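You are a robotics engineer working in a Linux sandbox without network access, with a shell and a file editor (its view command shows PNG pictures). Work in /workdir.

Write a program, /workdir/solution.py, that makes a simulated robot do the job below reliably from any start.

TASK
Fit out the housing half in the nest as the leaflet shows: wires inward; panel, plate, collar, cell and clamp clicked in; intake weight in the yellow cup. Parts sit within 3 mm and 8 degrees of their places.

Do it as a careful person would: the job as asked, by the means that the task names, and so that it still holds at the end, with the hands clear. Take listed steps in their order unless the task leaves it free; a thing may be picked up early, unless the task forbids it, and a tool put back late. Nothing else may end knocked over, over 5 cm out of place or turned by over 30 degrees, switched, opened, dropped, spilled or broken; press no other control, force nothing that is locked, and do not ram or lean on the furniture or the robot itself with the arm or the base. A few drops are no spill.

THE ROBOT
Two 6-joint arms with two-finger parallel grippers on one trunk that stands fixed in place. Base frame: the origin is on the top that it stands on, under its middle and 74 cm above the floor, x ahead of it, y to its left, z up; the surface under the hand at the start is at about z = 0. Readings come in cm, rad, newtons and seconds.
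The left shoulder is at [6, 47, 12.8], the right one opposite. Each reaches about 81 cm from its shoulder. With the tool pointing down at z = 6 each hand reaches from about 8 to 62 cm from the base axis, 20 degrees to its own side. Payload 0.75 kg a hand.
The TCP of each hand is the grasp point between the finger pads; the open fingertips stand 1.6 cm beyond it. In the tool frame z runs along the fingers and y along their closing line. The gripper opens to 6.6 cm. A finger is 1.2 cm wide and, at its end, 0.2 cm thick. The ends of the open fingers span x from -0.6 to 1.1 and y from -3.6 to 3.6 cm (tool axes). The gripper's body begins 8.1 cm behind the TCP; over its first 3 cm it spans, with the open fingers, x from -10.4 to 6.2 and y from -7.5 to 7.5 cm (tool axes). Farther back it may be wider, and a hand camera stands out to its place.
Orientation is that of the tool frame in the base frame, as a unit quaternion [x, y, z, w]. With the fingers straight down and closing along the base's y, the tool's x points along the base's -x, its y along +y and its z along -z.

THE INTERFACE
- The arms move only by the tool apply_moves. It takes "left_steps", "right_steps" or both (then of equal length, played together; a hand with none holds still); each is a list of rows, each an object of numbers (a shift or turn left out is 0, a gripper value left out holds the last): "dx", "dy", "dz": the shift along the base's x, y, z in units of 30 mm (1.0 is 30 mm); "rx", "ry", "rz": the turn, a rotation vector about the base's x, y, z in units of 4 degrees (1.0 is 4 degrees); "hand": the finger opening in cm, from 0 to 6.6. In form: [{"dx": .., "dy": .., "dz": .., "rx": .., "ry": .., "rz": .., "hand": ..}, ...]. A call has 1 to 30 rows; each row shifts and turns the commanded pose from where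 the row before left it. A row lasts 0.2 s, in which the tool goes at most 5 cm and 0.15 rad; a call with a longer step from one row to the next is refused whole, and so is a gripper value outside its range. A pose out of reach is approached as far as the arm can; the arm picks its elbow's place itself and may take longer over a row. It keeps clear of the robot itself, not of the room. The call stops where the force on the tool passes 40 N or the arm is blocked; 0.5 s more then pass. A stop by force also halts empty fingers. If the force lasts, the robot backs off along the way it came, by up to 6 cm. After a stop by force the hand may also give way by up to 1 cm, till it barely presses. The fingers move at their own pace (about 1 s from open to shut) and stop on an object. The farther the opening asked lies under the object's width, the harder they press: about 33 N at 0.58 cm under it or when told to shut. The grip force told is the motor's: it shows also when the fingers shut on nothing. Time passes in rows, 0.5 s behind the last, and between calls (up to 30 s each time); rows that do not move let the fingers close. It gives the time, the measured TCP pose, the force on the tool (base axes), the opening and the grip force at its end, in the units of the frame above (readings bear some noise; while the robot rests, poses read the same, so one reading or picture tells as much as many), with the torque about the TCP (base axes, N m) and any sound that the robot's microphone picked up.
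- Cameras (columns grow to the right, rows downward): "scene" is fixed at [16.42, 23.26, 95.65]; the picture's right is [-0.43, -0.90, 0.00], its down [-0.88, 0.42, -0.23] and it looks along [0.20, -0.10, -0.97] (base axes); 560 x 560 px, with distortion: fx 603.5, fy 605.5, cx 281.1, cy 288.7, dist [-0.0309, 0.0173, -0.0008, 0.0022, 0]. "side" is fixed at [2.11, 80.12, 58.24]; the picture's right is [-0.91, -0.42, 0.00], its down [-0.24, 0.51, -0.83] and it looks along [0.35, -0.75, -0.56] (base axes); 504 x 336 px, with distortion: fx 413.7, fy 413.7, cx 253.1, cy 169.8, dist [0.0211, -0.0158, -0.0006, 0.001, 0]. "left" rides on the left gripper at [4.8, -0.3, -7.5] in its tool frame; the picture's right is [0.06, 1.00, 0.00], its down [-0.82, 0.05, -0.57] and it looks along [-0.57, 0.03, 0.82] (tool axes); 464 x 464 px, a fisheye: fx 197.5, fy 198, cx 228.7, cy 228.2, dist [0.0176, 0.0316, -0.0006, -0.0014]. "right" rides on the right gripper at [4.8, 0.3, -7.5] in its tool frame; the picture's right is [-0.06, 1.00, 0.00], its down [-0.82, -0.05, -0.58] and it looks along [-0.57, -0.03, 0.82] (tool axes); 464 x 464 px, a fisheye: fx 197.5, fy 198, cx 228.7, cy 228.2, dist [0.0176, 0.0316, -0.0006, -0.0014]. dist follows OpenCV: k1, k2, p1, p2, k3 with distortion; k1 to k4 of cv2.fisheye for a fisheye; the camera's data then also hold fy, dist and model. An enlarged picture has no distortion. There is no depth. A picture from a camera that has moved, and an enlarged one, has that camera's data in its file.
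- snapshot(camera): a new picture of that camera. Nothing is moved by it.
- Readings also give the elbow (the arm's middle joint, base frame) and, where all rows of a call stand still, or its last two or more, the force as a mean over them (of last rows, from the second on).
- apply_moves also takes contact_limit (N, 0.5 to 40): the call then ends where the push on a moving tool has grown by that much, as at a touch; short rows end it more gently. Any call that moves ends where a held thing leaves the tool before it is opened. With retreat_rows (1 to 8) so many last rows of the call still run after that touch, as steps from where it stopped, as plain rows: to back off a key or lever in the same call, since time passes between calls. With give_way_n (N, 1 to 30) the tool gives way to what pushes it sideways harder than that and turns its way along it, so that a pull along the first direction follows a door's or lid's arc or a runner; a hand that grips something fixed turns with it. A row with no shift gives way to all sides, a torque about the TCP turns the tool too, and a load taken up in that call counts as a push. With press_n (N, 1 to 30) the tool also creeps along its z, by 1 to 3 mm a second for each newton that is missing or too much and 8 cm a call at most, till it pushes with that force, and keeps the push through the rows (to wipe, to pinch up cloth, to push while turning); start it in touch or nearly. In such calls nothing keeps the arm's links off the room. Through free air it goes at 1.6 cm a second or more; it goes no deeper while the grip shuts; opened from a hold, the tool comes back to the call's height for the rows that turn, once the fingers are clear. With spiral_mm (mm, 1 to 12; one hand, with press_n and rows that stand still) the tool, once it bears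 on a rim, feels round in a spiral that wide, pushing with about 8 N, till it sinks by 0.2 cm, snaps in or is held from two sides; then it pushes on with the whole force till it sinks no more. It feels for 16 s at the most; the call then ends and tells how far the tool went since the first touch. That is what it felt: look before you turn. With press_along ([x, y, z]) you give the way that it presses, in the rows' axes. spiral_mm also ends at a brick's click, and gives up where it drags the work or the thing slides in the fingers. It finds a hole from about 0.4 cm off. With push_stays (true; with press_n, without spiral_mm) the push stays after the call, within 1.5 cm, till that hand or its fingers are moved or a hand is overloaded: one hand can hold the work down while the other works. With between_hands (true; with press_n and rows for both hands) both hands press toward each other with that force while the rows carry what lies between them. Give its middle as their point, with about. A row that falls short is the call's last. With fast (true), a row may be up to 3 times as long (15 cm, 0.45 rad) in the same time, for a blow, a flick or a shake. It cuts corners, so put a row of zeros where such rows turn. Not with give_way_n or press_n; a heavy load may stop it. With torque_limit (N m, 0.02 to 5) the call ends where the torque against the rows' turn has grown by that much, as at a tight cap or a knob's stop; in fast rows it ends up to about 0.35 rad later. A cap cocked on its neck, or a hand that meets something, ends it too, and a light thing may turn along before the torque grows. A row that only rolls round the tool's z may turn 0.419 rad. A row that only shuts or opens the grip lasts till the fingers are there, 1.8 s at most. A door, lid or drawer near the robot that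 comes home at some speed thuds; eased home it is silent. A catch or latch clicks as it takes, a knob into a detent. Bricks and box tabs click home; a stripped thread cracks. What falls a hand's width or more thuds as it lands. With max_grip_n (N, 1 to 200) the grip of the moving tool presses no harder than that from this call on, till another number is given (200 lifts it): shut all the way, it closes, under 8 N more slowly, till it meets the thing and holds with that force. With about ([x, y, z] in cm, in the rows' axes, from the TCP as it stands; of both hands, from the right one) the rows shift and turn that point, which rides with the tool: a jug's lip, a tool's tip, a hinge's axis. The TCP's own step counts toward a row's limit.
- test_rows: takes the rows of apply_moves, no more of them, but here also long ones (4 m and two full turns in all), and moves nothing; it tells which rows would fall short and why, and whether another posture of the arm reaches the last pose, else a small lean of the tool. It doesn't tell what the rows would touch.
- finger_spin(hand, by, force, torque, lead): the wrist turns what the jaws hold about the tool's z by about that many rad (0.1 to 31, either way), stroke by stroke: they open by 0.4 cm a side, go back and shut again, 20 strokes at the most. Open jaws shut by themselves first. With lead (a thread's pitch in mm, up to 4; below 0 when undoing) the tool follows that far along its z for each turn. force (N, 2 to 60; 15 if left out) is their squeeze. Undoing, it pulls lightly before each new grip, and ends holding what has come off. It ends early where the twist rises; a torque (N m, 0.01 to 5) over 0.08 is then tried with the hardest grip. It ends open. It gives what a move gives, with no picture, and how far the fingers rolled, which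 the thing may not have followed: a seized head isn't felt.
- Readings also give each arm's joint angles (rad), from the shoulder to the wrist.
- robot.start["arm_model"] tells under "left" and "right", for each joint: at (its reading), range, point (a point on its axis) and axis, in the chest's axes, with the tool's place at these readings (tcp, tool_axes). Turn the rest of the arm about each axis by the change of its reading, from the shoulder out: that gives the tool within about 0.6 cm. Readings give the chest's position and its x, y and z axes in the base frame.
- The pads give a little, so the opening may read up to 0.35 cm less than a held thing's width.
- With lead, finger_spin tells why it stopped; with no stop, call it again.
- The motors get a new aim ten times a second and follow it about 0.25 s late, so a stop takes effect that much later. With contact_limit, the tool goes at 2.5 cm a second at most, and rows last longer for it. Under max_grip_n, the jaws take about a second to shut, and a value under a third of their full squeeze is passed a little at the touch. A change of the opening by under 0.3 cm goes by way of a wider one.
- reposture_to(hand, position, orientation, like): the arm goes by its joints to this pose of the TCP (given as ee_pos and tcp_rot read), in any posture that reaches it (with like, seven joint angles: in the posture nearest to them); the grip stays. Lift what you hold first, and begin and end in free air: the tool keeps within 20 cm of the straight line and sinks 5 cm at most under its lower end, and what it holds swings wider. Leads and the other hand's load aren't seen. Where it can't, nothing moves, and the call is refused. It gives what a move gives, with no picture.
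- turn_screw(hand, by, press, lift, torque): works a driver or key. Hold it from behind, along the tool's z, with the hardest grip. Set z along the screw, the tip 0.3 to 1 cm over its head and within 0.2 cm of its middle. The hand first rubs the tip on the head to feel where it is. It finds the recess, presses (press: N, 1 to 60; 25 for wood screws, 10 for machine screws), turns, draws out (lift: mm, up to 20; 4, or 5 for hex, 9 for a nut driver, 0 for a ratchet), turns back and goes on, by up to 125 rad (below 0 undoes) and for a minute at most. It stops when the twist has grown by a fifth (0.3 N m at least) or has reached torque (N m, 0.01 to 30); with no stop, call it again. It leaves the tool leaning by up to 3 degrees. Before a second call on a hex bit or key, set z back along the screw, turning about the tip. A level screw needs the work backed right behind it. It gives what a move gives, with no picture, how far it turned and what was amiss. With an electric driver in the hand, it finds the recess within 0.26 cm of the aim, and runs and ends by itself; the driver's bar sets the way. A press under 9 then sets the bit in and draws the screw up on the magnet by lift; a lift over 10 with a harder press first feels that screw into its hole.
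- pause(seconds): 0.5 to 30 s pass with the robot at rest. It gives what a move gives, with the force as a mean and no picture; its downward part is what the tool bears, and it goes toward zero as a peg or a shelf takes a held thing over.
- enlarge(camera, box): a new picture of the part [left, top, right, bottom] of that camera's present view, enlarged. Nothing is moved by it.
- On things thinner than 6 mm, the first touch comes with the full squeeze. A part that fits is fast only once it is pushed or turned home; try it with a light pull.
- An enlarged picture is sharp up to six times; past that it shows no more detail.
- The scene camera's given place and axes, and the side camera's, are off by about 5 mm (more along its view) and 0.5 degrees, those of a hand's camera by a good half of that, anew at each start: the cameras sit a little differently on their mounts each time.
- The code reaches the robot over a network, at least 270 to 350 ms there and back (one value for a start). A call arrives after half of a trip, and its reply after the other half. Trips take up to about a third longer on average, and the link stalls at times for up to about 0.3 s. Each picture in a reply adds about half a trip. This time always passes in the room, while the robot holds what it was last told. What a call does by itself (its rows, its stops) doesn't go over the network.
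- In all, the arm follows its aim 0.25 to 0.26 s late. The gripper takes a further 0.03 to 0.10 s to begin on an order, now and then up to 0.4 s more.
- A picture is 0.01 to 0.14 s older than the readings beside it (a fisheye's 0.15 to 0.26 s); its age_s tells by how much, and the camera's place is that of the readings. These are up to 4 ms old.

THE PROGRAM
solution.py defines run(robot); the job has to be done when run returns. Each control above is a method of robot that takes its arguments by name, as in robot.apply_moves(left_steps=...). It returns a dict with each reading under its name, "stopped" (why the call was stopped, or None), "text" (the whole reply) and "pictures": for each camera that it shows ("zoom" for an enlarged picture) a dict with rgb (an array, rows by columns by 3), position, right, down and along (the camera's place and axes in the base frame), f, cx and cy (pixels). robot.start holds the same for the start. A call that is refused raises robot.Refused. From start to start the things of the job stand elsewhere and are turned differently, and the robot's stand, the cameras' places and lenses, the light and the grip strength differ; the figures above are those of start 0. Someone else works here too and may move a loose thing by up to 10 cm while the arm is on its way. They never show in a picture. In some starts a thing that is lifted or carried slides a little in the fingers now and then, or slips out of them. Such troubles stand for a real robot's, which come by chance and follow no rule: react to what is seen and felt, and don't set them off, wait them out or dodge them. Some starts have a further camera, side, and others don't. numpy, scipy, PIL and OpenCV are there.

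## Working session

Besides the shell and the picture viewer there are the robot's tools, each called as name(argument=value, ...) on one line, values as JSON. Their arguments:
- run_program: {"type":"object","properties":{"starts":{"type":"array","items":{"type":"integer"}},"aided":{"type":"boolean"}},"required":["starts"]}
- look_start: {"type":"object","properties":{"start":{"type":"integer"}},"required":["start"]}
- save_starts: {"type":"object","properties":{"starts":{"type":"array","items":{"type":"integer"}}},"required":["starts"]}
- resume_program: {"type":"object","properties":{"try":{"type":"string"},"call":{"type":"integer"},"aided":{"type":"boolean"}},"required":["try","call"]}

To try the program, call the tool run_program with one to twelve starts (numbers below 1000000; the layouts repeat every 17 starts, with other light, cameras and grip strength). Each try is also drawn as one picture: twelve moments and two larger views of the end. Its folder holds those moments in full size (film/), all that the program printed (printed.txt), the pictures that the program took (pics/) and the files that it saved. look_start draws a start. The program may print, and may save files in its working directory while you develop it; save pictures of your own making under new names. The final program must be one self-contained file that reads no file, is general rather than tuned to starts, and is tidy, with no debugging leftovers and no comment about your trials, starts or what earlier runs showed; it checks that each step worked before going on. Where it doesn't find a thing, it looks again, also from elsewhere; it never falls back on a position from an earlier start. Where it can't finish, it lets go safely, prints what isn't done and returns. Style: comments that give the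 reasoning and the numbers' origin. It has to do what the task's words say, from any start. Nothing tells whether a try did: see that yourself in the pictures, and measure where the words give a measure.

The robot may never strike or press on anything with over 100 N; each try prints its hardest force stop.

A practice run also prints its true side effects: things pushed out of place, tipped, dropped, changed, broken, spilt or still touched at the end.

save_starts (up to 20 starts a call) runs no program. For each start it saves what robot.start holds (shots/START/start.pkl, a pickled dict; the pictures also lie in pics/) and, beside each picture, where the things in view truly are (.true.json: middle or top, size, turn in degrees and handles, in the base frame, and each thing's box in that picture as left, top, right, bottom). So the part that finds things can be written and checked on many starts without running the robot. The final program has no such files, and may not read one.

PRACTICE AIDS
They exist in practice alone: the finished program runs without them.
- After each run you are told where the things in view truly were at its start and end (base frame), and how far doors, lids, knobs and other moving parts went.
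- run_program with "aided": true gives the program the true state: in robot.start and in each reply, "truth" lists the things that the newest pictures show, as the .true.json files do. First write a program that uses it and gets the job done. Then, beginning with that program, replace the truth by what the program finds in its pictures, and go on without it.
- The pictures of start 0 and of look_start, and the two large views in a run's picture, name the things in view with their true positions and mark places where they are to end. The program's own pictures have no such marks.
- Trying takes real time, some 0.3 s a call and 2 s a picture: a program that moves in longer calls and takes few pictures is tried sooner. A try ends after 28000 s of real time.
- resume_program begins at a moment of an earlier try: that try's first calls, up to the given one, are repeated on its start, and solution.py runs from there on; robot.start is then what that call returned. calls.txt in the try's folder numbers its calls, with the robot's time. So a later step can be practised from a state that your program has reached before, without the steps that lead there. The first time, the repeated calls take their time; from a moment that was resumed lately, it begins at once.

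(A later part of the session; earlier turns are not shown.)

```bash
cd /workdir && cat src/g_job.py
```

```text
# ---------------------------------------------------------------- the job
# The table beside the board, where the housing came from, is free for standing the clamp up.
SPARE = shift(-7, 21, TABLE)


class Job(Hands):
    """The leaflet's steps. Each can be taken up again from whatever state a mishap has left."""

    def __init__(self, robot):
        super().__init__(robot)
        self.undone = list(ORDER)
        self.again = 0  # how often the present step has gone wrong

    def begin(self):
        """Find the nest, and let each hand learn its camera's place and its own error over the bare board."""
        self.park(self.right)
        self.park(self.left)
        self.find_nest()
        self.find('housing')
        for arm, y in ((self.right, -7), (self.left, -3)):
            arm.move(hand(-9, 2 * y + 15 * (arm is self.left), 20), hand(-9, y, 6.5), speed=15, wobble=1.3)
            self.calibrate(arm)
            self.look(arm)
            if arm is self.right:
                self.park(arm)
        self.withdraw(self.left)

    def homes(self, name):
        """Where a part can be put to be taken afresh, each with a cost."""
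        if name == 'clamp':
            # It is stood up a quarter turn at a time. On its side, its back is to face away from the nest.
            feet, _, side, back = CLAMP_RESTS
            return [(cost, SPARE @ turn('z', yaw) @ way @ turn('z', end))
                    for cost, way in ((0, feet), (8, side), (16, back)) for yaw in (-40, 0, 40) for end in (0, 180)]
        if name == 'pump':
            # One that has rolled far is rolled back in stages.
            return [(abs(roll) / 5, CRADLES[name] @ turn('y', roll)) for roll in (0, -30, 30, -60, 60)]
        if name in OVALS:
            # Once the panel is fitted, its cradle serves the plate too. Where the hand has no room to slant, an oval is
            # first laid on the table beside the tray, which is just within its wires' reach.
            cradles = [(0, CRADLES[name])] + [(1, CRADLES['panel'])] * ('panel' in self.inside)
            beside = [(8, shift(7.5, 14.4, TABLE + .35) @ turn('x', tilt)) for tilt in (90, -90)]
            return cradles + beside + self.flat_spots(name)
        return [(0, CRADLES[name])]

    def flat_spots(self, name):
        """The three nearest places where an oval can lie flat with room for a finger at each end."""
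        pose, heights, found = self.poses[name], self.relief(name), []
        flat = levelled(pose, 0) @ turn('x', 90 * np.sign(pose[2, 1]))
        for move in sorted(lattice([3, 3, 0, 0, 0, 0], [.6] * 6), key=np.linalg.norm)[9:]:
            under = heights_over(heights, corners_of(name, twist(move) @ flat))
            spot = shift(*move[:2], .07 - under.min()) @ flat
            # Nothing stands higher under it than what bears most of it.
            even = np.quantile(under, .35) < under.min() + .1
            if even and room(heights, hand(*spot[:3, 3], heading(spot) + 90), OPEN + .6) > .2:
                found.append((12 + np.linalg.norm(move), spot))
        return found[:3]

    def handy(self, name):
        """Whether a part lies so that it can be taken with its usual hold."""
        pose, hold = self.poses[name], USUAL[name]
        arm, tool = self.right if name == 'collar' else self.left, pose @ hold.grip
        if name in ('pump', 'collar'):
            # Both hands have to fit, and the tube must not be strained.
            cm, degrees = apart(pose, CRADLES[name])
            return degrees < 5 and cm < .5 or degrees < 16 and cm < 1.5 and arm.reaches(raised(tool, 2.2))
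        return (pose[2, 2] > np.cos(np.radians(25)) and room(self.relief(name), tool, hold.width + 1.4) > .05
                and arm.reaches(tool) and arm.reaches(shift(z=4.5) @ tool) and (name != 'clamp' or arm.clears(tool, 8)))

    def present(self, name):
        """Find a part if it is not known, and put it back the right way up if it lies awkwardly."""
        for _ in range(4):
            if name not in self.poses:
                self.find(name)
            pose = self.poses[name]
            if name in ('cell', 'collar'):
                # Round, so any side may count as the top.
                self.poses[name] = pose @ turn('x', -np.degrees(np.arctan2(pose[2, 1], pose[2, 2])))
            if name == 'clamp' and abs(heading(pose)) > 90:
                # Alike from both ends, so the nearer way round will do.
                self.poses[name] = pose @ turn('z', 180)
            if name in OVALS and (np.array(apart(pose, self.place(name))) < [.8, 20]).all():
                # It has dropped into its slot, which hides its lower half but squares it up.
                self.poses[name] = shift(z=.3) @ self.place(name)
            if self.handy(name):
                return
            self.shift_part(name, self.homes(name))
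        raise Trouble(f'the {name} will not lie so that it can be taken')

    def fetch(self, arm, name, *heights):
        """Have a part in this hand, with its usual hold."""
        if arm.held != name:
            self.present(name)
            if (self.again or 'housing' not in self.level) and not any(other.held for other in self.arms):
                # A mishap, or putting it right, may have pulled at the housing by the wires.
                self.seat_housing()
            for other in self.arms:
                if other is not arm and not other.held:
                    self.park(other)
            self.pick(arm, name, USUAL[name], *heights)

    def click(self, arm):
        """A part snaps in under some 5 N; the second push is for one that rubs. An oval may be rolled unseen in the
        fingers by more than the 8 degrees that its catches take, so it is also rocked both ways."""
        name = arm.held
        if 'panel' not in self.inside:
            # Whatever popped before is left to the inspection.
            self.left.popped = self.right.popped = False
        for newtons, roll in [(9, 0), (14, 0)] + [(9, 8), (9, -8)] * (name in OVALS):
            if not arm.snapped:
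                arm.press(self.over(arm, 0, roll=roll), newtons)
        if not arm.snapped:
            raise Trouble(f'the {name} did not click in')
        self.inside.add(name)
        self.heed_pop('panel')
        self.let_go(arm)
        self.heed_pop(name)
        if name not in self.inside:
            raise Trouble(f'the {name} has sprung out again')

    def heed_pop(self, suspect):
        """A pop tells that a part has sprung out, but not which. As the fingers open, it is the one that they held.
        At other times it is the panel, the only one that slack wires can get under."""
        if suspect in self.inside and (self.left.popped or self.right.popped):
            self.left.popped = self.right.popped = False
            self.inside.remove(suspect)
            self.poses[suspect] = self.place(suspect)

    def housing_sits(self, pose, cm=.25):
        """No end of it rides on a stop, and its seats are so near to their places. Each push turns it a little
        in the nest, so till the last part is in, only barrel and handle count."""
        middle, ends = [(0, 0, 0), (-6, 0, 0)], [(0, -10, 0), (0, 10, 0), (-13, 8, 0)]
        seats = np.array(middle + [PLACES[name][:3, 3] for name in self.inside] * ('plate' in self.inside))
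        off = np.linalg.norm((put(pose, seats) - seats)[:, :2], axis=1)
        return off.max() < cm and put(pose, middle + ends)[:, 2].max() < .35

    def check_housing(self):
        """A look from the left hand, which leaves the housing's height open. At the end it is stricter than the
        inspection by the half millimetre that the two may differ."""
        arm = self.left
        if distance(arm.pose, shift(-3)) > 16:
            arm.move(hand(-5, 3, 7, -40), speed=12)
        self.level.discard('housing')
        self.see(arm, 'housing')
        if self.housing_sits(self.poses['housing'], .2 if 'plate' in self.inside else .25):
            self.expect('housing', levelled(self.poses['housing'], 0))
        return 'housing' in self.level

    def housing_hold(self):
        """The usual hold, unless a fall has left a stop under a finger: then a shallower one, or one along the handle."""
        usual, heights = USUAL['housing'], relief({'nest': np.eye(4)})
        grips = [usual.grip @ shift(along, 0, -up) for along in (0, -1.3, 1.3, 2.6) for up in (0, .25, .5)]
        free = [grip for grip in grips if all(room(heights, self.poses['housing'] @ grip, gap) > 0 for gap in (1.5, 3, 4))]
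        return usual._replace(grip=(free + grips)[0])

    def seat_housing(self):
        """A push can drive the light housing up the stops' chamfers, so this is done again after each part."""
        arm = self.left
        if not arm.held:
            if 'housing' not in self.poses:
                self.find('housing')
            near = distance(self.poses['housing'], PLACES['housing']) < 1.5
            if near and self.check_housing():
                return
            self.pick(arm, 'housing', self.housing_hold(), (4, 2.5) if near else (8, 2.5), 2.5)
        cm, degrees = apart(arm.pose @ arm.in_hand, PLACES['housing'])
        if cm < 1 and degrees < 4:
            self.carry([arm], .6, [.6], [.4])
            self.bring([arm], (.3,))
        else:
            self.carry([arm], 4.5, [4.5], [3])
            self.bring([arm], (2.2, 1.5), .15)
        arm.move(self.over(arm, 0), speed=3, wobble=1)
        self.let_go(arm, 2)
        self.poses['housing'] = self.last['housing']
        if not self.check_housing():
            raise Trouble('the housing does not sit in the nest')

    def seat(self, name, clear, way, heights, looks=(2.2,), onward=()):
        """Fetch a part, carry it along a way, lower it by these heights, and click it in. The way clears the housing's
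        rim and what is fitted; the last height leaves the part just over its catches. A white part's way ends
        outside the housing, over the brown board, where a slide in the fingers shows; from there it goes `onward`."""
        arm = self.left
        if name not in self.inside:
            self.fetch(arm, name, looks)
            self.carry([arm], clear, *way)
            if onward:
                self.see(arm, name)
                arm.move(*(self.over(arm, *point) for point in onward), speed=6, wobble=1.3)
            self.bring([arm], heights)
            self.click(arm)

    def seat_cell(self):
        self.seat('cell', 4, ([4], [2.5]), (1.6, .8))

    def seat_collar(self):
        """A short tube ties the collar to the pump, so a hand takes each and they travel together."""
        left, right = self.arms
        if 'collar' not in self.inside:
            if not (left.held and right.held):
                self.put_back()
                self.present('pump')
                self.last['collar'] = self.poses['pump'] @ inv(CRADLES['pump']) @ CRADLES['collar']
                self.present('collar')
                self.fetch(left, 'pump')
                right.move(shift(0, -14, 11) @ CRADLES['collar'] @ USUAL['collar'].grip, speed=15)
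                self.pick(right, 'collar', USUAL['collar'])
            self.forget('weight')
            self.carry(self.arms, 5, [5], [2.8])
            self.bring(self.arms, (1.8, .9))
            self.click(right)
        if right.pose[1, 3] > -20:
            right.move(shift(0, -10, 8) @ right.pose)
        self.park(right)

    def lies(self, pose, name, cm):
        """Whether a pose is so near to a thing's place. Of the 3 mm and 8 degrees allowed, some is kept for the look."""
        return (np.array(apart(pose, self.place(name))) < [cm, 6]).all()

    def lay(self, name, cm, gap):
        """A part that does not click is looked at, and lifted into its place again till it lies this near to it."""
        arm = self.left
        for _ in range(4):
            if name not in self.poses or self.look(arm, name)[name] < SEEN:
                self.forget(name)
                self.find(name)
            pose = self.poses[name]
            if name == 'weight':
                # Round, so any side may count as the top. On the board it lies as high as in the cup.
                self.poses[name] = pose @ turn('y', np.degrees(np.arctan2(pose[2, 0], pose[2, 2])))
                if pose[2, 3] < PLACES[name][2, 3] + .35:
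                    self.expect(name, levelled(self.poses[name], PLACES[name][2, 3]))
            if self.lies(self.poses[name], name, cm):
                return self.park(self.right)
            arm = self.shift_part(name, [(0, self.place(name))], gap)
            self.expect(name, self.place(name))
        raise Trouble(f'the {name} does not lie in its place')

    def seat_pump(self):
        """The fingers don't fit into the pump's box, so it is let go 6 mm over its bed."""
        arm = self.left
        if 'pump' not in self.inside:
            if arm.held:
                self.bring([arm], (.6,))
                self.let_go(arm)
                self.expect('pump', self.place('pump'))
            self.lay('pump', .28, .6)
            self.forget('pump')
            self.inside.add('pump')

    def seat_clamp(self):
        self.seat('clamp', 6, ([6], [3.2]), (2.2, 1), looks=(6, 2.5))

    def seat_weight(self):
        """The weight hangs on the collar's stiff tube, which carries it over the cup. So it is only lifted if it has
        come down beside its place."""
        arm = self.left
        self.expect('weight', PLACES['weight'])
        arm.move(shift(z=2) @ arm.pose, shift(z=4) @ PLACES['weight'] @ USUAL['weight'].grip, wobble=1.3, gap=4)
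        self.lay('weight', .2, .1)

    def seat_panel(self):
        """The lamp's wires lie behind the pump's cradle and would catch on its horns. The panel rises as the cell's
        wires slacken, and goes 2.5 cm too far, so that they are drawn over the horns and come down by the housing.
        The cell's wires have 11 cm to spare, which would fall across the slot; so the panel comes down over the pump,
        6 cm farther in, and lays them there."""
        inward = [9, 0, -6], [4.2, 0, -6], [3.5, 0, -2]
        self.seat('panel', 3.2, ([7, 7], [9, 2], [7, -2.5, 2]), (1, .5), onward=(*inward, [2]))

    def seat_plate(self):
        """Its wires are nearly stretched. Should it not go in, they are drawn inward all the same."""
        inward = ([7, 0, 4], [3.5, 0, 3]) if self.again else ([3.5],)
        self.seat('plate', 3.5, ([3.5, 0, -2.3],), (1, .5), onward=(*inward, [2]))

    def put_back(self):
        """Return what is held to where it can be taken afresh. The light collar cannot drag the pump far."""
        arms = [arm for arm in self.arms if arm.held]
        names = [arm.held for arm in arms]
        if names == ['collar'] and arms[0].goal is None and distance(arms[0].pose, CRADLES['collar']) > 3.5:
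            self.lower(arms[0])
        elif arms:
            usual = dict(CRADLES, clamp=SPARE @ CLAMP_RESTS[0])
            self.set_down({arm: usual[arm.held] if arm.goal is None else arm.goal for arm in arms})
        for name in names + ['collar'] * ('pump' in names):
            self.forget(name)

    def recover(self):
        """After a mishap, see what is still in the fingers. One that has failed three times is put back, for a new hold."""
        for arm in self.arms:
            if arm.held:
                arm.fingers(0)
                if not arm.grips():
                    # What has fallen may have dragged its partner along.
                    if arm.held in ('pump', 'collar'):
                        self.forget('pump')
                        self.forget('collar')
                    self.let_go(arm)
            elif arm.pose[2, 3] < 4:
                self.withdraw(arm)
        stays = self.left.held == 'housing' or self.left.held == 'pump' and 'collar' in self.inside
        if self.again % 3 == 0 and not stays or any(arm.held and arm.goal is not None for arm in self.arms):
            self.put_back()
        if not self.right.held:
            self.park(self.right)
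        if 'housing' in self.last and 'housing' not in self.poses:
            self.seat_housing()

    def inspect(self):
        """What has sprung out, or is not in its place as the scene camera shows it, is marked to be done anew."""
        seen = self.survey()
        self.heed_pop('panel')
        # The pump has play in its box, and the clamp could not have clicked in over it anywhere else.
        wrong = {name for name in ORDER if name != 'pump' and seen[name][1] < SEEN} | {'panel'} - self.inside
        self.poses['housing'] = seen['housing'][0]
        if not self.housing_sits(self.poses['housing']):
            wrong.add('housing')
        if not self.lies(seen['weight'][0], 'weight', .25):
            wrong.add('weight')
        for name in wrong & self.inside:
            self.inside.remove(name)
            self.last[name] = self.place(name)
        self.undone = [name for name in ORDER if name in wrong]

    def finish(self):
        """Leave nothing in the fingers, and the hands clear."""
        for arm in self.arms[::-1]:
            if arm.held:
                self.lower(arm)
        for arm in self.arms[::-1]:
            self.park(arm)


# The leaflet's order. Pump and collar are one picture there; the collar clicks first, while the pump can still follow.
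ORDER = 'housing', 'cell', 'collar', 'pump', 'clamp', 'weight', 'panel', 'plate'
STEPS = dict(housing=[Job.seat_housing], cell=[Job.seat_cell, Job.seat_housing], collar=[Job.seat_collar],
             pump=[Job.seat_pump, Job.seat_housing], clamp=[Job.seat_clamp, Job.seat_housing], weight=[Job.seat_weight],
             panel=[Job.seat_panel], plate=[Job.seat_plate])
ATTEMPTS = 9  # three tries with each of three holds


def attempt(job, step):
    """Whether a step got done, at the first go or after recovering from its mishaps."""
    for job.again in range(ATTEMPTS):
        try:
            if job.again:
                job.recover()
            step(job)
            return True
        except (Trouble, job.robot.Refused) as trouble:
            print(f'{step.__name__}: {trouble}')
    return False


def work(job):
    """Whether the job got done and passed its inspection. What fails that is done anew, three times at the most."""
    if attempt(job, Job.begin):
        for _ in range(4):
            while job.undone:
                if not all(attempt(job, step) for step in STEPS[job.undone[0]]):
                    return False
                job.undone.pop(0)
            if not attempt(job, Job.inspect):
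                return False
            if not job.undone:
                return True
    return False


def run(robot):
    job, done = Job(robot), False
    try:
        done = work(job)
    finally:
        attempt(job, Job.finish)
        print('Done.' if done else 'Not done: ' + ', '.join(job.undone or ['the last inspection']))
```

```bash
cd /workdir && cat src/f_hands.py
```

```text
# ---------------------------------------------------------------- handling
# A hold is the tool's pose in a thing's frame, the thing's width between the pads, how much less firm it is than
# the best, and how far (cm) the thing may be carried with it.
Hold = namedtuple('Hold', 'grip width cost far', defaults=[0, np.inf])
# The holds for fitting. They keep the fingertips out of the housing's pockets and off the wires and tubes. The lean
# lets the camera see past the fingers, brings the far cradles within reach and parts the hands on pump and collar.
USUAL = dict(housing=Hold(hand(-7.5, 1.27, -1.1, -2.8), 1.5), cell=Hold(hand(0, -.3, .41, 90), 5.04),
             pump=Hold(hand(0, 2.2, -.35, 90, 25), 2.42), collar=Hold(hand(0, .2, .6, -90, 25), 1.7),
             clamp=Hold(hand(0, .2, .5, -90, 25), 3.6), weight=Hold(hand(0, 2.3, -.3, -90), .6),
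             panel=Hold(hand(.4, 0, 1.25, 180, 25), .57), plate=Hold(hand(.4, 0, 1.25, 180, 25), .47))
PALE = 'collar', 'panel', 'plate'  # as white as the housing
SLANT = 53  # degrees; at more, the hand's camera comes as low as the fingertips


def holds(points, yaw, width, lean, depths, turns=(np.eye(4),), asides=(0,)):
    """Holds round these points, with the fingertips so deep past them and their middle so far aside. They face either
    way, lean by up to `lean` degrees, and come in each of these turns. What is listed first is firmest."""
    return [Hold(turned @ shift(*point) @ turn('ZY', (way, leant)) @ hand(.3 + aside, 0, -depth), width,
                 3 * (depths[0] - depth) + .3 * points.index(point) + abs(aside))
            for point in points for way in (yaw, yaw - 180) for leant in range(-lean, lean + 1, 5) for depth in depths
            for turned in turns for aside in asides]


def oval_holds(name):
    """By the faces, by the ends, or across the middle. To stand up an oval that lies flat, the hand takes it by the ends
    and slants by 45 degrees, so that only a corner of each fingertip gets low enough. Across the middle, a finger
    pinches the wires; that serves only to shift an oval whose end lies against something."""
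    faces = holds([(0, 0, 1.25)], 0, USUAL[name].width, 50, (0,))
    ends = holds([(0, 0, 0)], 90, 5.64, 140, (.4, .2, .1), asides=(0, -.4, .4))
    across = holds([(x, 0, 0) for x in (0, -.7, .7, -1.3, 1.3, -1.9, 1.9)], 0, 3.35, 15, (.15, 0),
                   [turn('x', 90), turn('x', -90)])
    return faces + ends + [hold._replace(cost=hold.cost + 5, far=3.5) for hold in across]


# The holds for picking up a part that has fallen. Their widths are the models' own.
HOLDS = dict(
    cell=holds([(x, 0, 0) for x in (0, -1, 1)], 0, 1.43, 30, (.4, .2)) + holds([(0, 0, 0)], 90, 5.04, 25, (-.1, -.35)),
    pump=holds([(0, y, 0) for y in (2.2, 1.2, .2)], 90, 2.42, 25, (.4, .2),
               [turn('y', roll) for roll in range(-90, 91, 10)]),
    collar=holds([(0, 0, 0)], 90, 1.7, 25, (-.6,)) + holds([(-.2, 0, 0)], 0, 2.55, 90, (.4, .2)),
    clamp=holds([(0, 0, .5)], 90, 3.6, 180, (.3, 0, -.3))
    + holds([(x, 0, .8) for x in (1.2, -1.2)], 0, 1.6, 40, (.4,), [np.eye(4), shift(z=1.6) @ turn('x', 180)]),
    weight=holds([(0, y, 0) for y in (2, 1.2, 2.6, 3.2, 3.8)], 90, .62, 25, (.35,))
    + holds([(0, 0, 0)], 90, 1.5, 15, (.3, .1)),
    **{name: oval_holds(name) for name in OVALS})


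class Hands(Bench):
    """Picking up, carrying and setting down."""

    def __init__(self, robot):
        super().__init__(robot)
        self.missed = Counter()  # how often each kind of hold has come up empty

    def relief(self, without):
        return relief({name: pose for name, pose in self.resting().items() if name != without})

    def approach(self, arm, name, hold, height, opening):
        """Bring the open fingers this high over a hold, and look at the thing from there."""
        over, gap = raised(self.poses[name] @ hold.grip, height), min(hold.width + opening, OPEN)
        if not arm.is_at(over, .6) or abs(arm.gap - gap) > .3:
            arm.move(*filter(arm.reaches, [over @ shift(z=-3)]), over, wobble=1.3, gap=gap)
            self.see(arm, name)

    def pick(self, arm, name, hold, heights=(2.2,), opening=1.4):
        """Look at the thing from each of these heights, then take it."""
        def over(height):
            return raised(self.poses[name] @ hold.grip, height)

        self.approach(arm, name, hold, heights[0], opening)
        for height in heights[1:]:
            settle({arm: over(height)}, .25)
            self.see(arm, name)
        if not arm.is_at(over(heights[-1]), .4):
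            settle({arm: over(heights[-1])}, .25)
            self.see(arm, name)
        wanted = over(0)
        self.forget(name)
        # The cell's ends stand only 5 mm over its pocket's walls. A fingertip that gets lower wedges between the two.
        settle({arm: wanted}, .15, 1.3 if hold is USUAL['cell'] else .5)
        arm.fingers(0)
        # The pads centre the thing and square it up; along them it stays where it was.
        offset = untwist(inv(arm.pose @ TIP) @ wanted @ TIP) * [1, 0, 1, 0, 1, 0]
        arm.held, arm.width, arm.goal, arm.snapped = name, hold.width, None, False
        arm.gripped = arm.in_hand = TIP @ twist(offset) @ inv(hold.grip @ TIP)
        if not arm.grips():
            self.missed[name, hold.width, hold.cost] += 1
            raise Trouble(f'the fingers missed the {name}')

    def let_go(self, arm, wider=.8):
        """Open a little, so as not to shove what stands near, and rise from the thing."""
        self.last[arm.held], arm.held = arm.pose @ arm.in_hand, None
        arm.fingers(arm.width + wider)
        self.withdraw(arm)

    def withdraw(self, arm):
        with suppress(OutOfReach):
            arm.move(raised(arm.pose, 4.5), speed=5)

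    def place(self, name):
        """Where a thing belongs, as the housing now lies."""
        return PLACES[name] if name in ('housing', 'weight') else self.poses['housing'] @ PLACES[name]

    def over(self, arm, height, x=0, y=0, roll=0):
        """The tool's pose that has the held thing so high over where it is bound for, so far aside, and so rolled."""
        # The collar's flange has to pass the inner end of its seat, and the right hand skids 1.4 mm that way as it presses.
        goal = shift(.22 * (arm.held == 'collar')) @ self.place(arm.held) if arm.goal is None else arm.goal
        return shift(x, y, height) @ goal @ turn('y', roll) @ inv(arm.in_hand)

    def carry(self, arms, clear, *way):
        """Lift what the arms hold to the height `clear` over where it is bound for, and take it along a way
        of (height, x, y) from there."""
        rises = {arm: self.over(arm, clear)[2, 3] - arm.pose[2, 3] for arm in arms}
        if max(rises.values()) > .2:
            with suppress(OutOfReach):
                move({arm: [shift(z=max(rise, 0)) @ arm.pose] for arm, rise in rises.items()}, speed=5)
        move({arm: [self.over(arm, *point) for point in way] for arm in arms}, speed=6, wobble=1.3)

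    def bring(self, arms, heights, within=.1):
        """Lower what the arms hold by stages, with a look before each."""
        for height in heights:
            for arm in arms:
                if not arm.grips():
                    raise Trouble(f'the {arm.held} has left the fingers')
                if arm.goal is None:
                    # Over the white housing a white part shows too few edges to be measured anew.
                    self.see(arm, arm.held, trusting=arm.held in PALE)
                else:
                    self.look(arm, arm.held)
            settle({arm: self.over(arm, height) for arm in arms}, within if height == heights[-1] else .2)

    def set_down(self, goals, gap=.15):
        """Take what each of these arms holds to a pose, and let it go this high over it."""
        arms = list(goals)
        for arm in arms:
            arm.goal = goals[arm]
        now, goal = arm.pose @ arm.in_hand, arm.goal
        slotted = arm.held in OVALS and bool(goal[2, 2] > .9)
        if distance(now, goal) < 1.5 and apart(now, goal)[1] < 20:
            self.carry(arms, 1.3, [1.3])
            heights = [1.2 if slotted else gap]
        else:
            # 4 cm over the housing's rim, the longest part clears all that is fitted. The weight just clears the rim,
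            # for its tube would lift the housing.
            clear = np.clip(now[2, 3] + 2.5, 1.3 if arm.held == 'weight' else 4, 5) - goal[2, 3]
            self.carry(arms, clear, [clear], [2.4])
            heights = [1.5, 1.2 if slotted else gap]
        # A thing that touches down early is let go where it is.
        with suppress(Blocked):
            self.bring(arms, heights)
            for aside in (0, .2, -.2, .4, -.4) * slotted:
                # The cradle's slot is only 2 mm wider than an oval, and one that meets a rib stays 8 mm high.
                settle({arm: self.over(arm, 1.2, 0, aside)}, .1)
                arm.press(self.over(arm, 0, 0, aside), 1)
                if (arm.pose @ arm.in_hand - goal)[2, 3] < .5:
                    break
        for arm in arms[::-1]:
            self.let_go(arm)

    def lower(self, arm):
        """Set the held thing down on whatever is straight under it."""
        heights, corners = self.relief(arm.held), corners_of(arm.held, arm.pose @ arm.in_hand)
        fall = min(heights_over(heights, corners).min(), room(heights, arm.pose, arm.gap + .8)) - .2
        with suppress(OutOfReach):
            arm.move(shift(z=-max(fall, 0)) @ arm.pose, speed=3)
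        self.let_go(arm)

    def plan(self, name, goals, gap):
        """The arm, hold and goal with which a part can be taken as it lies and set down, with the gripper clear
        of all else at both ends and as upright as may be. Each goal comes with a cost."""
        pose, heights, plans = self.poses[name], self.relief(name), []
        for hold in HOLDS[name]:
            start = pose @ hold.grip
            # Poses and relief are good to 2 mm, so fingers that seem to graze by less may be tried, at a cost.
            if slant(start) < SLANT and (spare := min(room(heights, start, hold.width + way) for way in (0, 1, 1.3))) > -.2:
                hidden = inv(hold.grip)[0, 3] < -1  # the fingers would be between the camera and the part
                demerit = hold.cost + 2 * self.missed[name, hold.width, hold.cost] + hidden
                demerit -= 4 * min(spare, .3) + 30 * min(spare, 0)
                for cost, goal in goals:
                    end = goal @ hold.grip
                    if distance(pose, goal) < hold.far and slant(end) < SLANT \
                            and room(heights, shift(z=gap) @ end, hold.width + .8) > .05:
                        # A hand that slants by 30 degrees is as unwelcome as 2 mm less room or a half turn.
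                        cost += (slant(start) ** 2 + slant(end) ** 2) / 1000 + apart(start, end)[1] / 200
                        plans.append((cost + demerit, hold, goal))
        barred = set()
        for _, hold, goal in sorted(plans, key=lambda plan: plan[0]):
            ends = pose @ hold.grip, goal @ hold.grip
            for arm in self.arms:
                if (arm, id(hold)) not in barred and all(arm.reaches(shift(z=z) @ end) for z in (4.5, 0) for end in ends) \
                        and abs(arm.solve(ends[0])[0][5] - arm.solve(ends[1])[0][5]) < 3:
                    # Only the clamp, having no wires, can get near the robot's body.
                    if name != 'clamp' or arm.clears(ends[0], 7):
                        return arm, hold, goal
                    barred.add((arm, id(hold)))
        self.forget(name)
        raise Trouble(f'no hold is free on the {name}')

    def shift_part(self, name, goals, gap=.15):
        """Take a part as it lies and set it down at one of these goals. How it then lies has to be seen anew."""
        for _ in range(3):
            pose, (arm, hold, goal) = self.poses[name], self.plan(name, goals, gap)
            self.park(self.left if arm is self.right else self.right)
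            self.approach(arm, name, hold, 3.5, 1)
            # Seen from so near, it may turn out to need another hold.
            if apart(pose, self.poses[name])[1] < 10:
                break
        self.pick(arm, name, hold, (3.5, 2), opening=1)
        self.set_down({arm: goal}, gap)
        return arm
```

```bash
cd /workdir && cat src/e_look.py
```

```text
# ---------------------------------------------------------------- looking
BENCH = (-30, 25, -35, 50)  # the part of the table, round the nest, that is searched for loose things
SEEN = .45  # a thing that is there shows 0.6 of its edges or more; chance lines up 0.4 at the most
# Beside its own shoulder each hand is out of the scene camera's way (base frame).
PARKS = dict(left=hand(16, 64, 28, yaw=-40), right=hand(22, -32, 28))


def levelled(pose, height):
    return shift(*pose[:2, 3], height) @ turn('z', heading(pose))


def distance(a, b):
    """Between two poses, as seen from above."""
    return np.linalg.norm((a - b)[:2, 3])


def right_way_up(views, name, pose):
    """An oval's outline is alike from both faces. The wired one bears a green or a yellow circuit board, which
    colours a third of its middle, while the other is white or blue-black. One that still stands has not turned over."""
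    vote = 0
    for view in views:
        facing = unit(put(inv(pose), view.pose[:3, 3]))[1]
        face = np.array([oval(.2 * np.sign(facing), 1.8 * size, 1.1 * size) for size in np.linspace(.2, 1, 9)])
        rgb = sample(np.float32(view.rgb), view.project(put(pose, face)))
        coloured = np.mean((np.ptp(rgb, axis=2) > .18 * rgb.max(2) + 3) & (rgb.argmax(2) != 2))
        vote += (abs(facing) > .5) * facing * OVALS[name] * np.clip(coloured - .15, -.15, .15)
    return pose @ turn('x', 180) if vote < 0 and pose[2, 2] < .8 else pose


def rolled(view, pose):
    """The pump's pose, turned about its axis to where a close view shows its intake. That is good to some 4 degrees,
    so a turn counts only where it lines up clearly more edges. The outlet's tube can pass for half of them."""
    rolls = np.arange(-90, 91, 3)
    found = [evidence(view, dict(intake=pose @ turn('y', roll)), pose, np.zeros((1, 6)), .05) for roll in rolls]
    scores = gaussian_filter1d([score[0] / STEP / max(count, 5) for score, count in found], 1.5)
    return pose @ turn('y', rolls[scores.argmax()]) if scores.max() > max(.56, scores[len(rolls) // 2] + .15) else pose


class Bench:
    """What is known of the things, and the ways to find out more."""

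    def __init__(self, robot):
        self.robot = robot
        self.left, self.right = self.arms = Arm(robot, 'left'), Arm(robot, 'right')
        self.poses = {}      # where each resting thing was last seen
        self.level = set()   # those of them whose height and tilt are given by what they lie on
        self.inside = set()  # the parts that are seated in the housing
        self.last = {}       # where things were before they went out of sight

    def expect(self, name, pose):
        """Take a thing to lie level at this pose, till a look says better."""
        self.poses[name] = pose
        self.level.add(name)

    def forget(self, name):
        self.level.discard(name)
        if name in self.poses:
            self.last[name] = self.poses.pop(name)

    def resting(self):
        """The poses of all that rests, with the parts that are seated in the housing."""
        inside = self.inside if 'housing' in self.poses else ()
        return {**self.poses, **{name: self.poses['housing'] @ PLACES[name] for name in inside}}

    def park(self, arm):
        if apart(arm.read, PARKS[arm.side])[0] > 5:
            if arm.pose[2, 3] < 9:
                # Back along the fingers first, away from the work, as far as the arm reaches.
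                with suppress(OutOfReach):
                    arm.move(shift(z=max(5 - arm.pose[2, 3], 0)) @ arm.pose @ shift(z=-4), speed=6)
            try:
                arm.move(arm.base @ PARKS[arm.side], speed=15)
            except OutOfReach:
                # The other arm is in the way, so go straight away from it first.
                arm.move(shift(y=10 if arm is self.left else -10) @ arm.pose, arm.base @ PARKS[arm.side])

    def scene(self, point=None, radius=0):
        """The scene camera's view; with a point, the part round it, enlarged."""
        if point is None:
            self.wide = view = take(self.robot, 'scene')
        else:
            view = take(self.robot, 'scene', box_round(self.wide, point, radius))
        view.pose = self.scene_pose
        return view

    def find_nest(self):
        """Find the brown board anywhere in reach. Its outline is alike from both ends; the stops tell which is which."""
        view = take(self.robot, 'scene')
        spot = spots(view, *SHAPES['nest'], 1, (5, 60, -45, 60), .5, range(0, 180, 5), 1)[0] @ shift(z=-BOARD)
        ways = spot, spot @ shift(*2 * np.mean(BOARD_RIM, 0)) @ turn('z', 180)
        seen, share = fit_best([view], 'nest', ways, spread_of([1, 1, .7], [.5, .5, 3]), (1.2, .6, .3, .2))
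        if share < .6:
            raise Trouble('the nest is not in sight')
        # What tilts the nest or lifts it off the table is the camera's own error.
        self.scene_pose = inv(seen) @ view.told
        ray = unit(seen[:3, 3] - view.told[:3, 3])
        place = seen[:3, 3] + ray * (-TABLE - seen[2, 3]) / ray[2]
        self.left.base = self.right.base = inv(shift(*place) @ turn('z', heading(seen)))
        for name, pose in dict(CRADLES, nest=np.eye(4)).items():
            self.expect(name, pose)

    def find(self, name):
        """A clear sight ends the search; else the best of the fair ones will do."""
        for arm in self.arms:
            self.park(arm)
        wide = self.scene()
        if name == 'housing':
            return self.find_housing(wide)
        best = .55
        for pose, share, level in chain(self.clamps_on_table(wide) if name == 'clamp' else (), self.fallen(name)):
            if share > best:
                best, self.poses[name] = share, pose
                self.level = self.level | {name} if level else self.level - {name}
            if best > (.6 if level else .7):
                return
        if name not in self.poses:
            raise Trouble(f'the {name} is not in sight')

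    def find_housing(self, view):
        """It lies on the table, 1 cm lower than in the nest. After a fall it may be tipped by the board or a stop
        under it, and that takes slanting views to measure."""
        guesses = [spot @ shift(z=.5) for spot in spots(view, *SHAPES['housing'], -1.5, BENCH, .4, range(0, 360, 5), 2)]
        pose, share = fit_best([view], 'housing', guesses, spread_of([1, 1, .4], [2, 2, 3]), (.6, .3, .2))
        if share < SEEN or 'housing' in self.last:
            middle = shift(-4, 1.5)
            spot = levelled(pose @ middle if share > SEEN else guesses[0] @ middle, 0)
            views = self.views_of(spot[:3, 3], 13)
            pose, share = self.pose_in(views, 'housing', [spot @ way @ inv(middle) for way in ATTITUDES['housing']])
        if share < SEEN:
            raise Trouble('the housing is not in sight')
        self.poses['housing'] = pose

    def clamps_on_table(self, wide):
        """Poses of the clamp on the table, each with its share. Black on dark green is faint from afar,
        so the likeliest spots are each enlarged."""
        def on_table(pose):
            return heights_over(heights, put(levelled(pose, TABLE), box(-1, 1, -1, 1, 0, 0))).min() > -.1

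        ways = [turn('z', yaw) @ way for way in CLAMP_RESTS for yaw in range(-90, 90, 10)]
        heights = relief(self.resting())
        likeliest = list(filter(on_table, spots(wide, *SHAPES['clamp'], TABLE + 2, BENCH, .2, range(-90, 90, 10), 24)))
        for spot in [self.last[name] for name in self.last if name == 'clamp'] + likeliest[:8]:
            spot = shift(*spot[:2, 3], TABLE)
            view = self.scene(spot[:3, 3] + UP, 7)
            guesses = hunt([view], 'clamp', [spot @ way for way in ways], lattice([4, 4, 0, 0, 0, 0], [.15] * 6), .15)
            # The shifts were across the line of sight; slide each guess along that line, back onto the table.
            sight = view.pose[:3, 3] - spot[:3, 3]
            guesses = [shift(*sight * (TABLE - corners_of('clamp', guess)[:, 2].min()) / sight[2]) @ guess
                       for guess in guesses[:6]]
            pose, share = fit_best([view], 'clamp', guesses, spread_of([.2, .2, .03], [.3, .3, 6]), (.25, .15, .1))
            if on_table(pose) and share > SEEN:
                yield (pose, share, True) if pose[2, 2] > .9 and 'clamp' not in self.last else self.clamp_at_rest(pose)

    def clamp_at_rest(self, pose):
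        """From above, the clamp looks much the same on its feet and on its back; slanting views tell. This far from
        the nest the hand knows its place less well, so each view is fitted alone."""
        views, shifts = self.views_of(pose[:3, 3]), lattice([1.5, 1.5, 0, 0, 0, 0], [.15] * 6)
        for arm in self.arms:
            self.park(arm)
        ways = [levelled(pose, TABLE) @ way for way in CLAMP_RESTS]
        fits = [[fit_best([view], 'clamp', hunt([view], 'clamp', [way], shifts, .15), spread_of(.3, 3), (.25, .15, .1))
                 for view in views] for way in ways]
        shares = [np.mean([share for _, share in found]) for found in fits]
        best = np.argmax(shares)
        return levelled(fits[best][0][0], TABLE) @ CLAMP_RESTS[best], shares[best], True

    def fallen(self, name):
        """Poses of a part that has fallen, each with its share. It lies within some 8 cm of where it was, at any height
        and tilt. The scene camera shows roughly where; with two slanting views from the hand, the whole pose shows."""
        if name not in self.last:
            return
        # Its fall, or its wires, may have tipped the housing.
        self.level.discard('housing')
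        spot, heights = levelled(self.last[name], -1), relief(self.resting())
        others = {other: pose for other, pose in self.resting().items() if other not in ('nest', 'housing')}
        above = self.scene(spot[:3, 3], 11.5)
        above.hiders = [(MODELS[other], pose) for other, pose in others.items()]
        guesses = [spot @ way for way in ATTITUDES[name][::2]]
        likely = hunt([above], name, guesses, lattice([8, 8, 0, 0, 0, 0], [.25] * 6), .25)
        taken = list(others.values())
        for _ in range(3):
            # The leaflet, past the tray's far edge, is full of pictures of the parts.
            likely = [pose for pose in likely if pose[0, 3] < 18 and all(distance(pose, other) > 1.2 for other in taken)]
            if not likely:
                return
            taken.append(likely[0])
            middle = likely[0][:3, 3]
            views = self.views_of(middle)
            pose, share = self.pose_in(views, name, [shift(*middle - spot[:3, 3]) @ spot @ way for way in ATTITUDES[name]])
            # The housing's white edges can pass for a part that is sunk in it.
            if np.mean(heights_over(heights, corners_of(name, pose)) < -.5) < .2:
                yield right_way_up(views, name, pose) if name in OVALS else pose, share, False

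    def views_of(self, point, radius=5.5):
        """Enlarged views of what is so near a point: from above, and from two sides that a hand has room for."""
        for arm in self.arms:
            self.park(arm)
        views, heights = [self.scene(point, radius)], relief(self.resting())
        # So far up and back, the fingers are out of the way and the camera looks down at about 45 degrees.
        stands = [hand(*point[:2], 2 + .55 * radius, yaw, lean) @ shift(x=1.5 + .45 * radius)
                  for lean in (-8, 10, 30) for yaw in (-90, 0, -160, 60, -45)]
        for arm in self.arms:
            for stand in stands:
                if len(views) < 3 and arm.reaches(stand) and room(heights, stand, OPEN) > 1 and arm.clears(stand):
                    with suppress(OutOfReach):
                        arm.move(stand, gap=OPEN, speed=12)
                        self.look(arm)
                        views.append(arm.picture(box_round(self.near, point, radius)))
            if len(views) > 1:
                break
        return views

    def pose_in(self, views, name, guesses):
        """A thing's whole pose and its share, from guesses that are least sure along the scene camera's sight."""
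        guesses = hunt(views, name, guesses, lattice([.8, .8, 2.1, 0, 0, 0], [.2, .2, .3, 1, 1, 1]), .2)
        for view in views:
            view.hiders = view.hiders + [(MODELS[other], pose) for other, pose in self.resting().items()]
        return fit_best(views, name, guesses[:10], spread_of(.3, 8), (.4, .25, .15, .1))

    def look(self, arm, focus=None, trusting=False):
        """Take pictures from the hand, and learn from them where the hand and the housing are. The thing in
        `focus` is enlarged and measured too. Returns the share of each thing's edges that agree."""
        doubt, self.near = arm.doubt.copy(), arm.picture()
        shares = self.locate(arm, [self.near], 'housing' if arm.held == 'housing' else None)
        if focus and focus != 'housing':
            pose = arm.pose @ arm.in_hand if focus == arm.held else self.poses[focus]
            close = arm.picture(box_round(self.near, pose[:3, 3], 4))
            arm.doubt = doubt
            shares = self.locate(arm, [self.near, close], focus, trusting)
            if focus == 'pump' != arm.held:
                self.poses[focus] = rolled(close, self.poses[focus])
        return shares

    def see(self, arm, name, trusting=False):
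        """Measure a thing. When `trusting`, a held thing is taken to sit in the fingers as it did."""
        if self.look(arm, name, trusting)[name] < SEEN and not trusting:
            self.forget(name)
            raise Trouble(f'the {name} is not where it should be')

    def freedom(self, arm, name, pose, trusting):
        """How a thing may have moved since it was last seen, and the moves to try if it has gone farther."""
        if name == arm.held:
            # Between flat pads a thing can only slide along them and turn about their closing line.
            # Such a turn does not show where that line is the axis of a round part, or of an oval, seen edge-on.
            blind = name in AXES and abs(arm.gripped[1, AXES[name]]) > .9
            tilt = 0 if blind else 3 if name == 'housing' else 1
            spread = spread_of([.15, .04, .08], [1, tilt + .01, 1.5]) * (.05 if trusting else 4 if name == 'housing' else 1)
            farther = lattice([.9, 0, .9, 0, .42 * bool(tilt), 0], [.15, 1, .3, 1, .07, 1])
            return Freedom([name], arm.pose @ TIP, spread), farther
        # The housing is light and has play in the nest, so it may always have slid a little.
        cm, degrees, names = (.15, 1, [name, *self.inside]) if name == 'housing' else (.25, 4, [name])
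        tipped = spread_of(.3, 2) if name == 'housing' else spread_of(.15, 3)
        spread = spread_of([cm, cm, .03], [.3, .3, degrees]) if name in self.level else tipped
        farther = lattice([1.5, 1.5, 0, 0, 0, .07 * degrees], [.15, .15, 1, 1, 1, .018 * degrees])
        return Freedom(names, shift(*pose[:3, 3]), spread), farther

    def locate(self, arm, views, focus, trusting=False):
        """Fit the hand's error, the housing and the thing in `focus` to these views together, and keep the result."""
        tool, resting = arm.pose, self.resting()
        carried = {other.held: other.pose @ other.gripped for other in self.arms if other.held}
        poses = {**resting, **{name: pose for name, pose in carried.items() if name == focus}}
        hiders = self.left.hiders() + self.right.hiders()
        hiders += [(MODELS[name], pose) for name, pose in carried.items() if name != focus]
        for view in views:
            view.pose, view.hiders = tool @ arm.mount, hiders
        loose = {name: self.freedom(arm, name, poses[name], trusting) for name in ('housing', focus) if name in poses}
        effect = arm.effect(arm.angles)
        prior = effect @ arm.doubt @ effect.T
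        # An error of the hand shows as a move of all that rests, the other way.
        pivot = frame(arm.base[:3, :3], tool[:3, 3])
        freedoms = [freedom for freedom, _ in loose.values()] + [Freedom(list(resting), pivot, prior)]
        moves = np.zeros((len(freedoms), 6))
        if len(views) > 1:
            match = fit(views, poses, freedoms, (.4, .25, .12, .07))
        else:
            # Any such error looks much like a turn of the camera, so only turns are tried: by all edges,
            # then by each thing's alone, in case another has moved.
            span, eye = np.clip(3 * np.sqrt(np.trace(prior[3:, 3:]) / 3) + .02, .05, .16), views[0].pose
            turns = lattice([0, 0, 0, span, span, .6 * span], [1, 1, 1, .016, .016, .03])
            matches = []
            for guides in (resting, *({name: pose} for name, pose in self.poses.items())):
                moves[-1] = untwist(inv(pivot) @ eye @ twist(search(views[0], guides, eye, turns, .35)) @ inv(eye) @ pivot)
                matches.append(fit(views, poses, freedoms, (.7, .45, .3, .15, .1), moves))
                if matches[-1].shares['nest'] > .65:
                    break
            match = fullest(matches)
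        for index, (name, (freedom, farther)) in enumerate(loose.items()):
            # A thing that shows poorly may have gone farther than the fit reaches.
            if match.shares[name] < .6 and name == (focus or 'housing') and not trusting:
                moved = match.poses[name] @ inv(poses[name]) @ freedom.pivot
                far = search(views[-1], {name: match.poses[name]}, moved, farther, .2)
                moves = match.moves.copy()
                moves[index] = untwist(twist(moves[index]) @ twist(far))
                wider = list(freedoms)
                wider[index] = freedom._replace(spread=freedom.spread + np.diag(moves[index] ** 2))
                other = fit(views, poses, wider, (.3, .2, .12, .07), moves)
                # The housing has so many like edges that some place always lines up a few more of them.
                if other.shares[name] > match.shares[name] + .2 \
                        and other.counts[name] > match.counts[name] + 20 * (name == 'housing'):
                    match = fullest([match, other])
        back = inv(match.poses['nest'])
        arm.learn(back @ tool, match.spreads[-1])
        for name in loose:
            if match.shares[name] < SEEN and not trusting and name == focus:
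                continue
            if name == arm.held:
                arm.in_hand = inv(tool) @ match.poses[name]
                # Small differences are the fit's own errors, and must not add up from look to look.
                if name == 'housing' or (np.array(apart(arm.in_hand, arm.gripped)) > [.3, 5]).any():
                    arm.gripped = arm.in_hand
            else:
                step = step_between(self.poses[name], back @ match.poses[name])
                self.poses[name] = stepped(self.poses[name], step * [1, 1, 0, 0, 0, 1] if name in self.level else step)
        for view in views:
            view.pose = arm.pose @ arm.mount
        return match.shares

    def survey(self):
        """Measure all that rests once more, with the scene camera. Returns each thing's pose and share."""
        for arm in self.arms:
            self.park(arm)
        views = [self.scene(np.array([x, y, 0]), 8.5) for x, y in ((-2, -9), (0, 5), (-9, 5))]
        poses = self.resting()
        # From straight above, heights do not show. What has clicked in can only move with the housing.
        freedoms = [Freedom(names, shift(*poses[names[0]][:3, 3]), spread_of([.15, .15, .01], [.1, .1, 2]))
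                    for names in (['housing', *self.inside], ['weight'])]
        freedoms.append(Freedom(list(poses), np.eye(4), spread_of([.05, .05, .01], .05)))
        match = fit(views, poses, freedoms, (.4, .3, .2, .12, .08))
        return {name: (inv(match.poses['nest']) @ match.poses[name], match.shares[name]) for name in poses}

    def calibrate(self, arm):
        """The camera sits some 3 mm off its told place. The grey fingers over the brown board show by how much."""
        for gap in (OPEN, 4.5, 3):
            arm.fingers(gap)
            view = arm.picture()
            view.pose = arm.mount
            view = arm.picture(box_round(view, TIP[:3, 3], 4.8))
            view.pose, view.hiders = arm.mount, []
            fingers = finger_poses(np.eye(4), arm.gap)
            start = search(view, fingers, arm.mount, lattice([.8, .8, 1.2, 0, 0, 0], [.1, .1, .3, 1, 1, 1]), .12)
            match = fit([view], fingers, [Freedom(fingers, arm.mount, spread_of(.5, .05))], (.25, .12, .06, .04), [start])
            if min(match.shares.values()) > .6:
                arm.mount = arm.mount @ inv(twist(match.moves[0]))
                return
        raise Trouble('the fingers are not in sight')
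```

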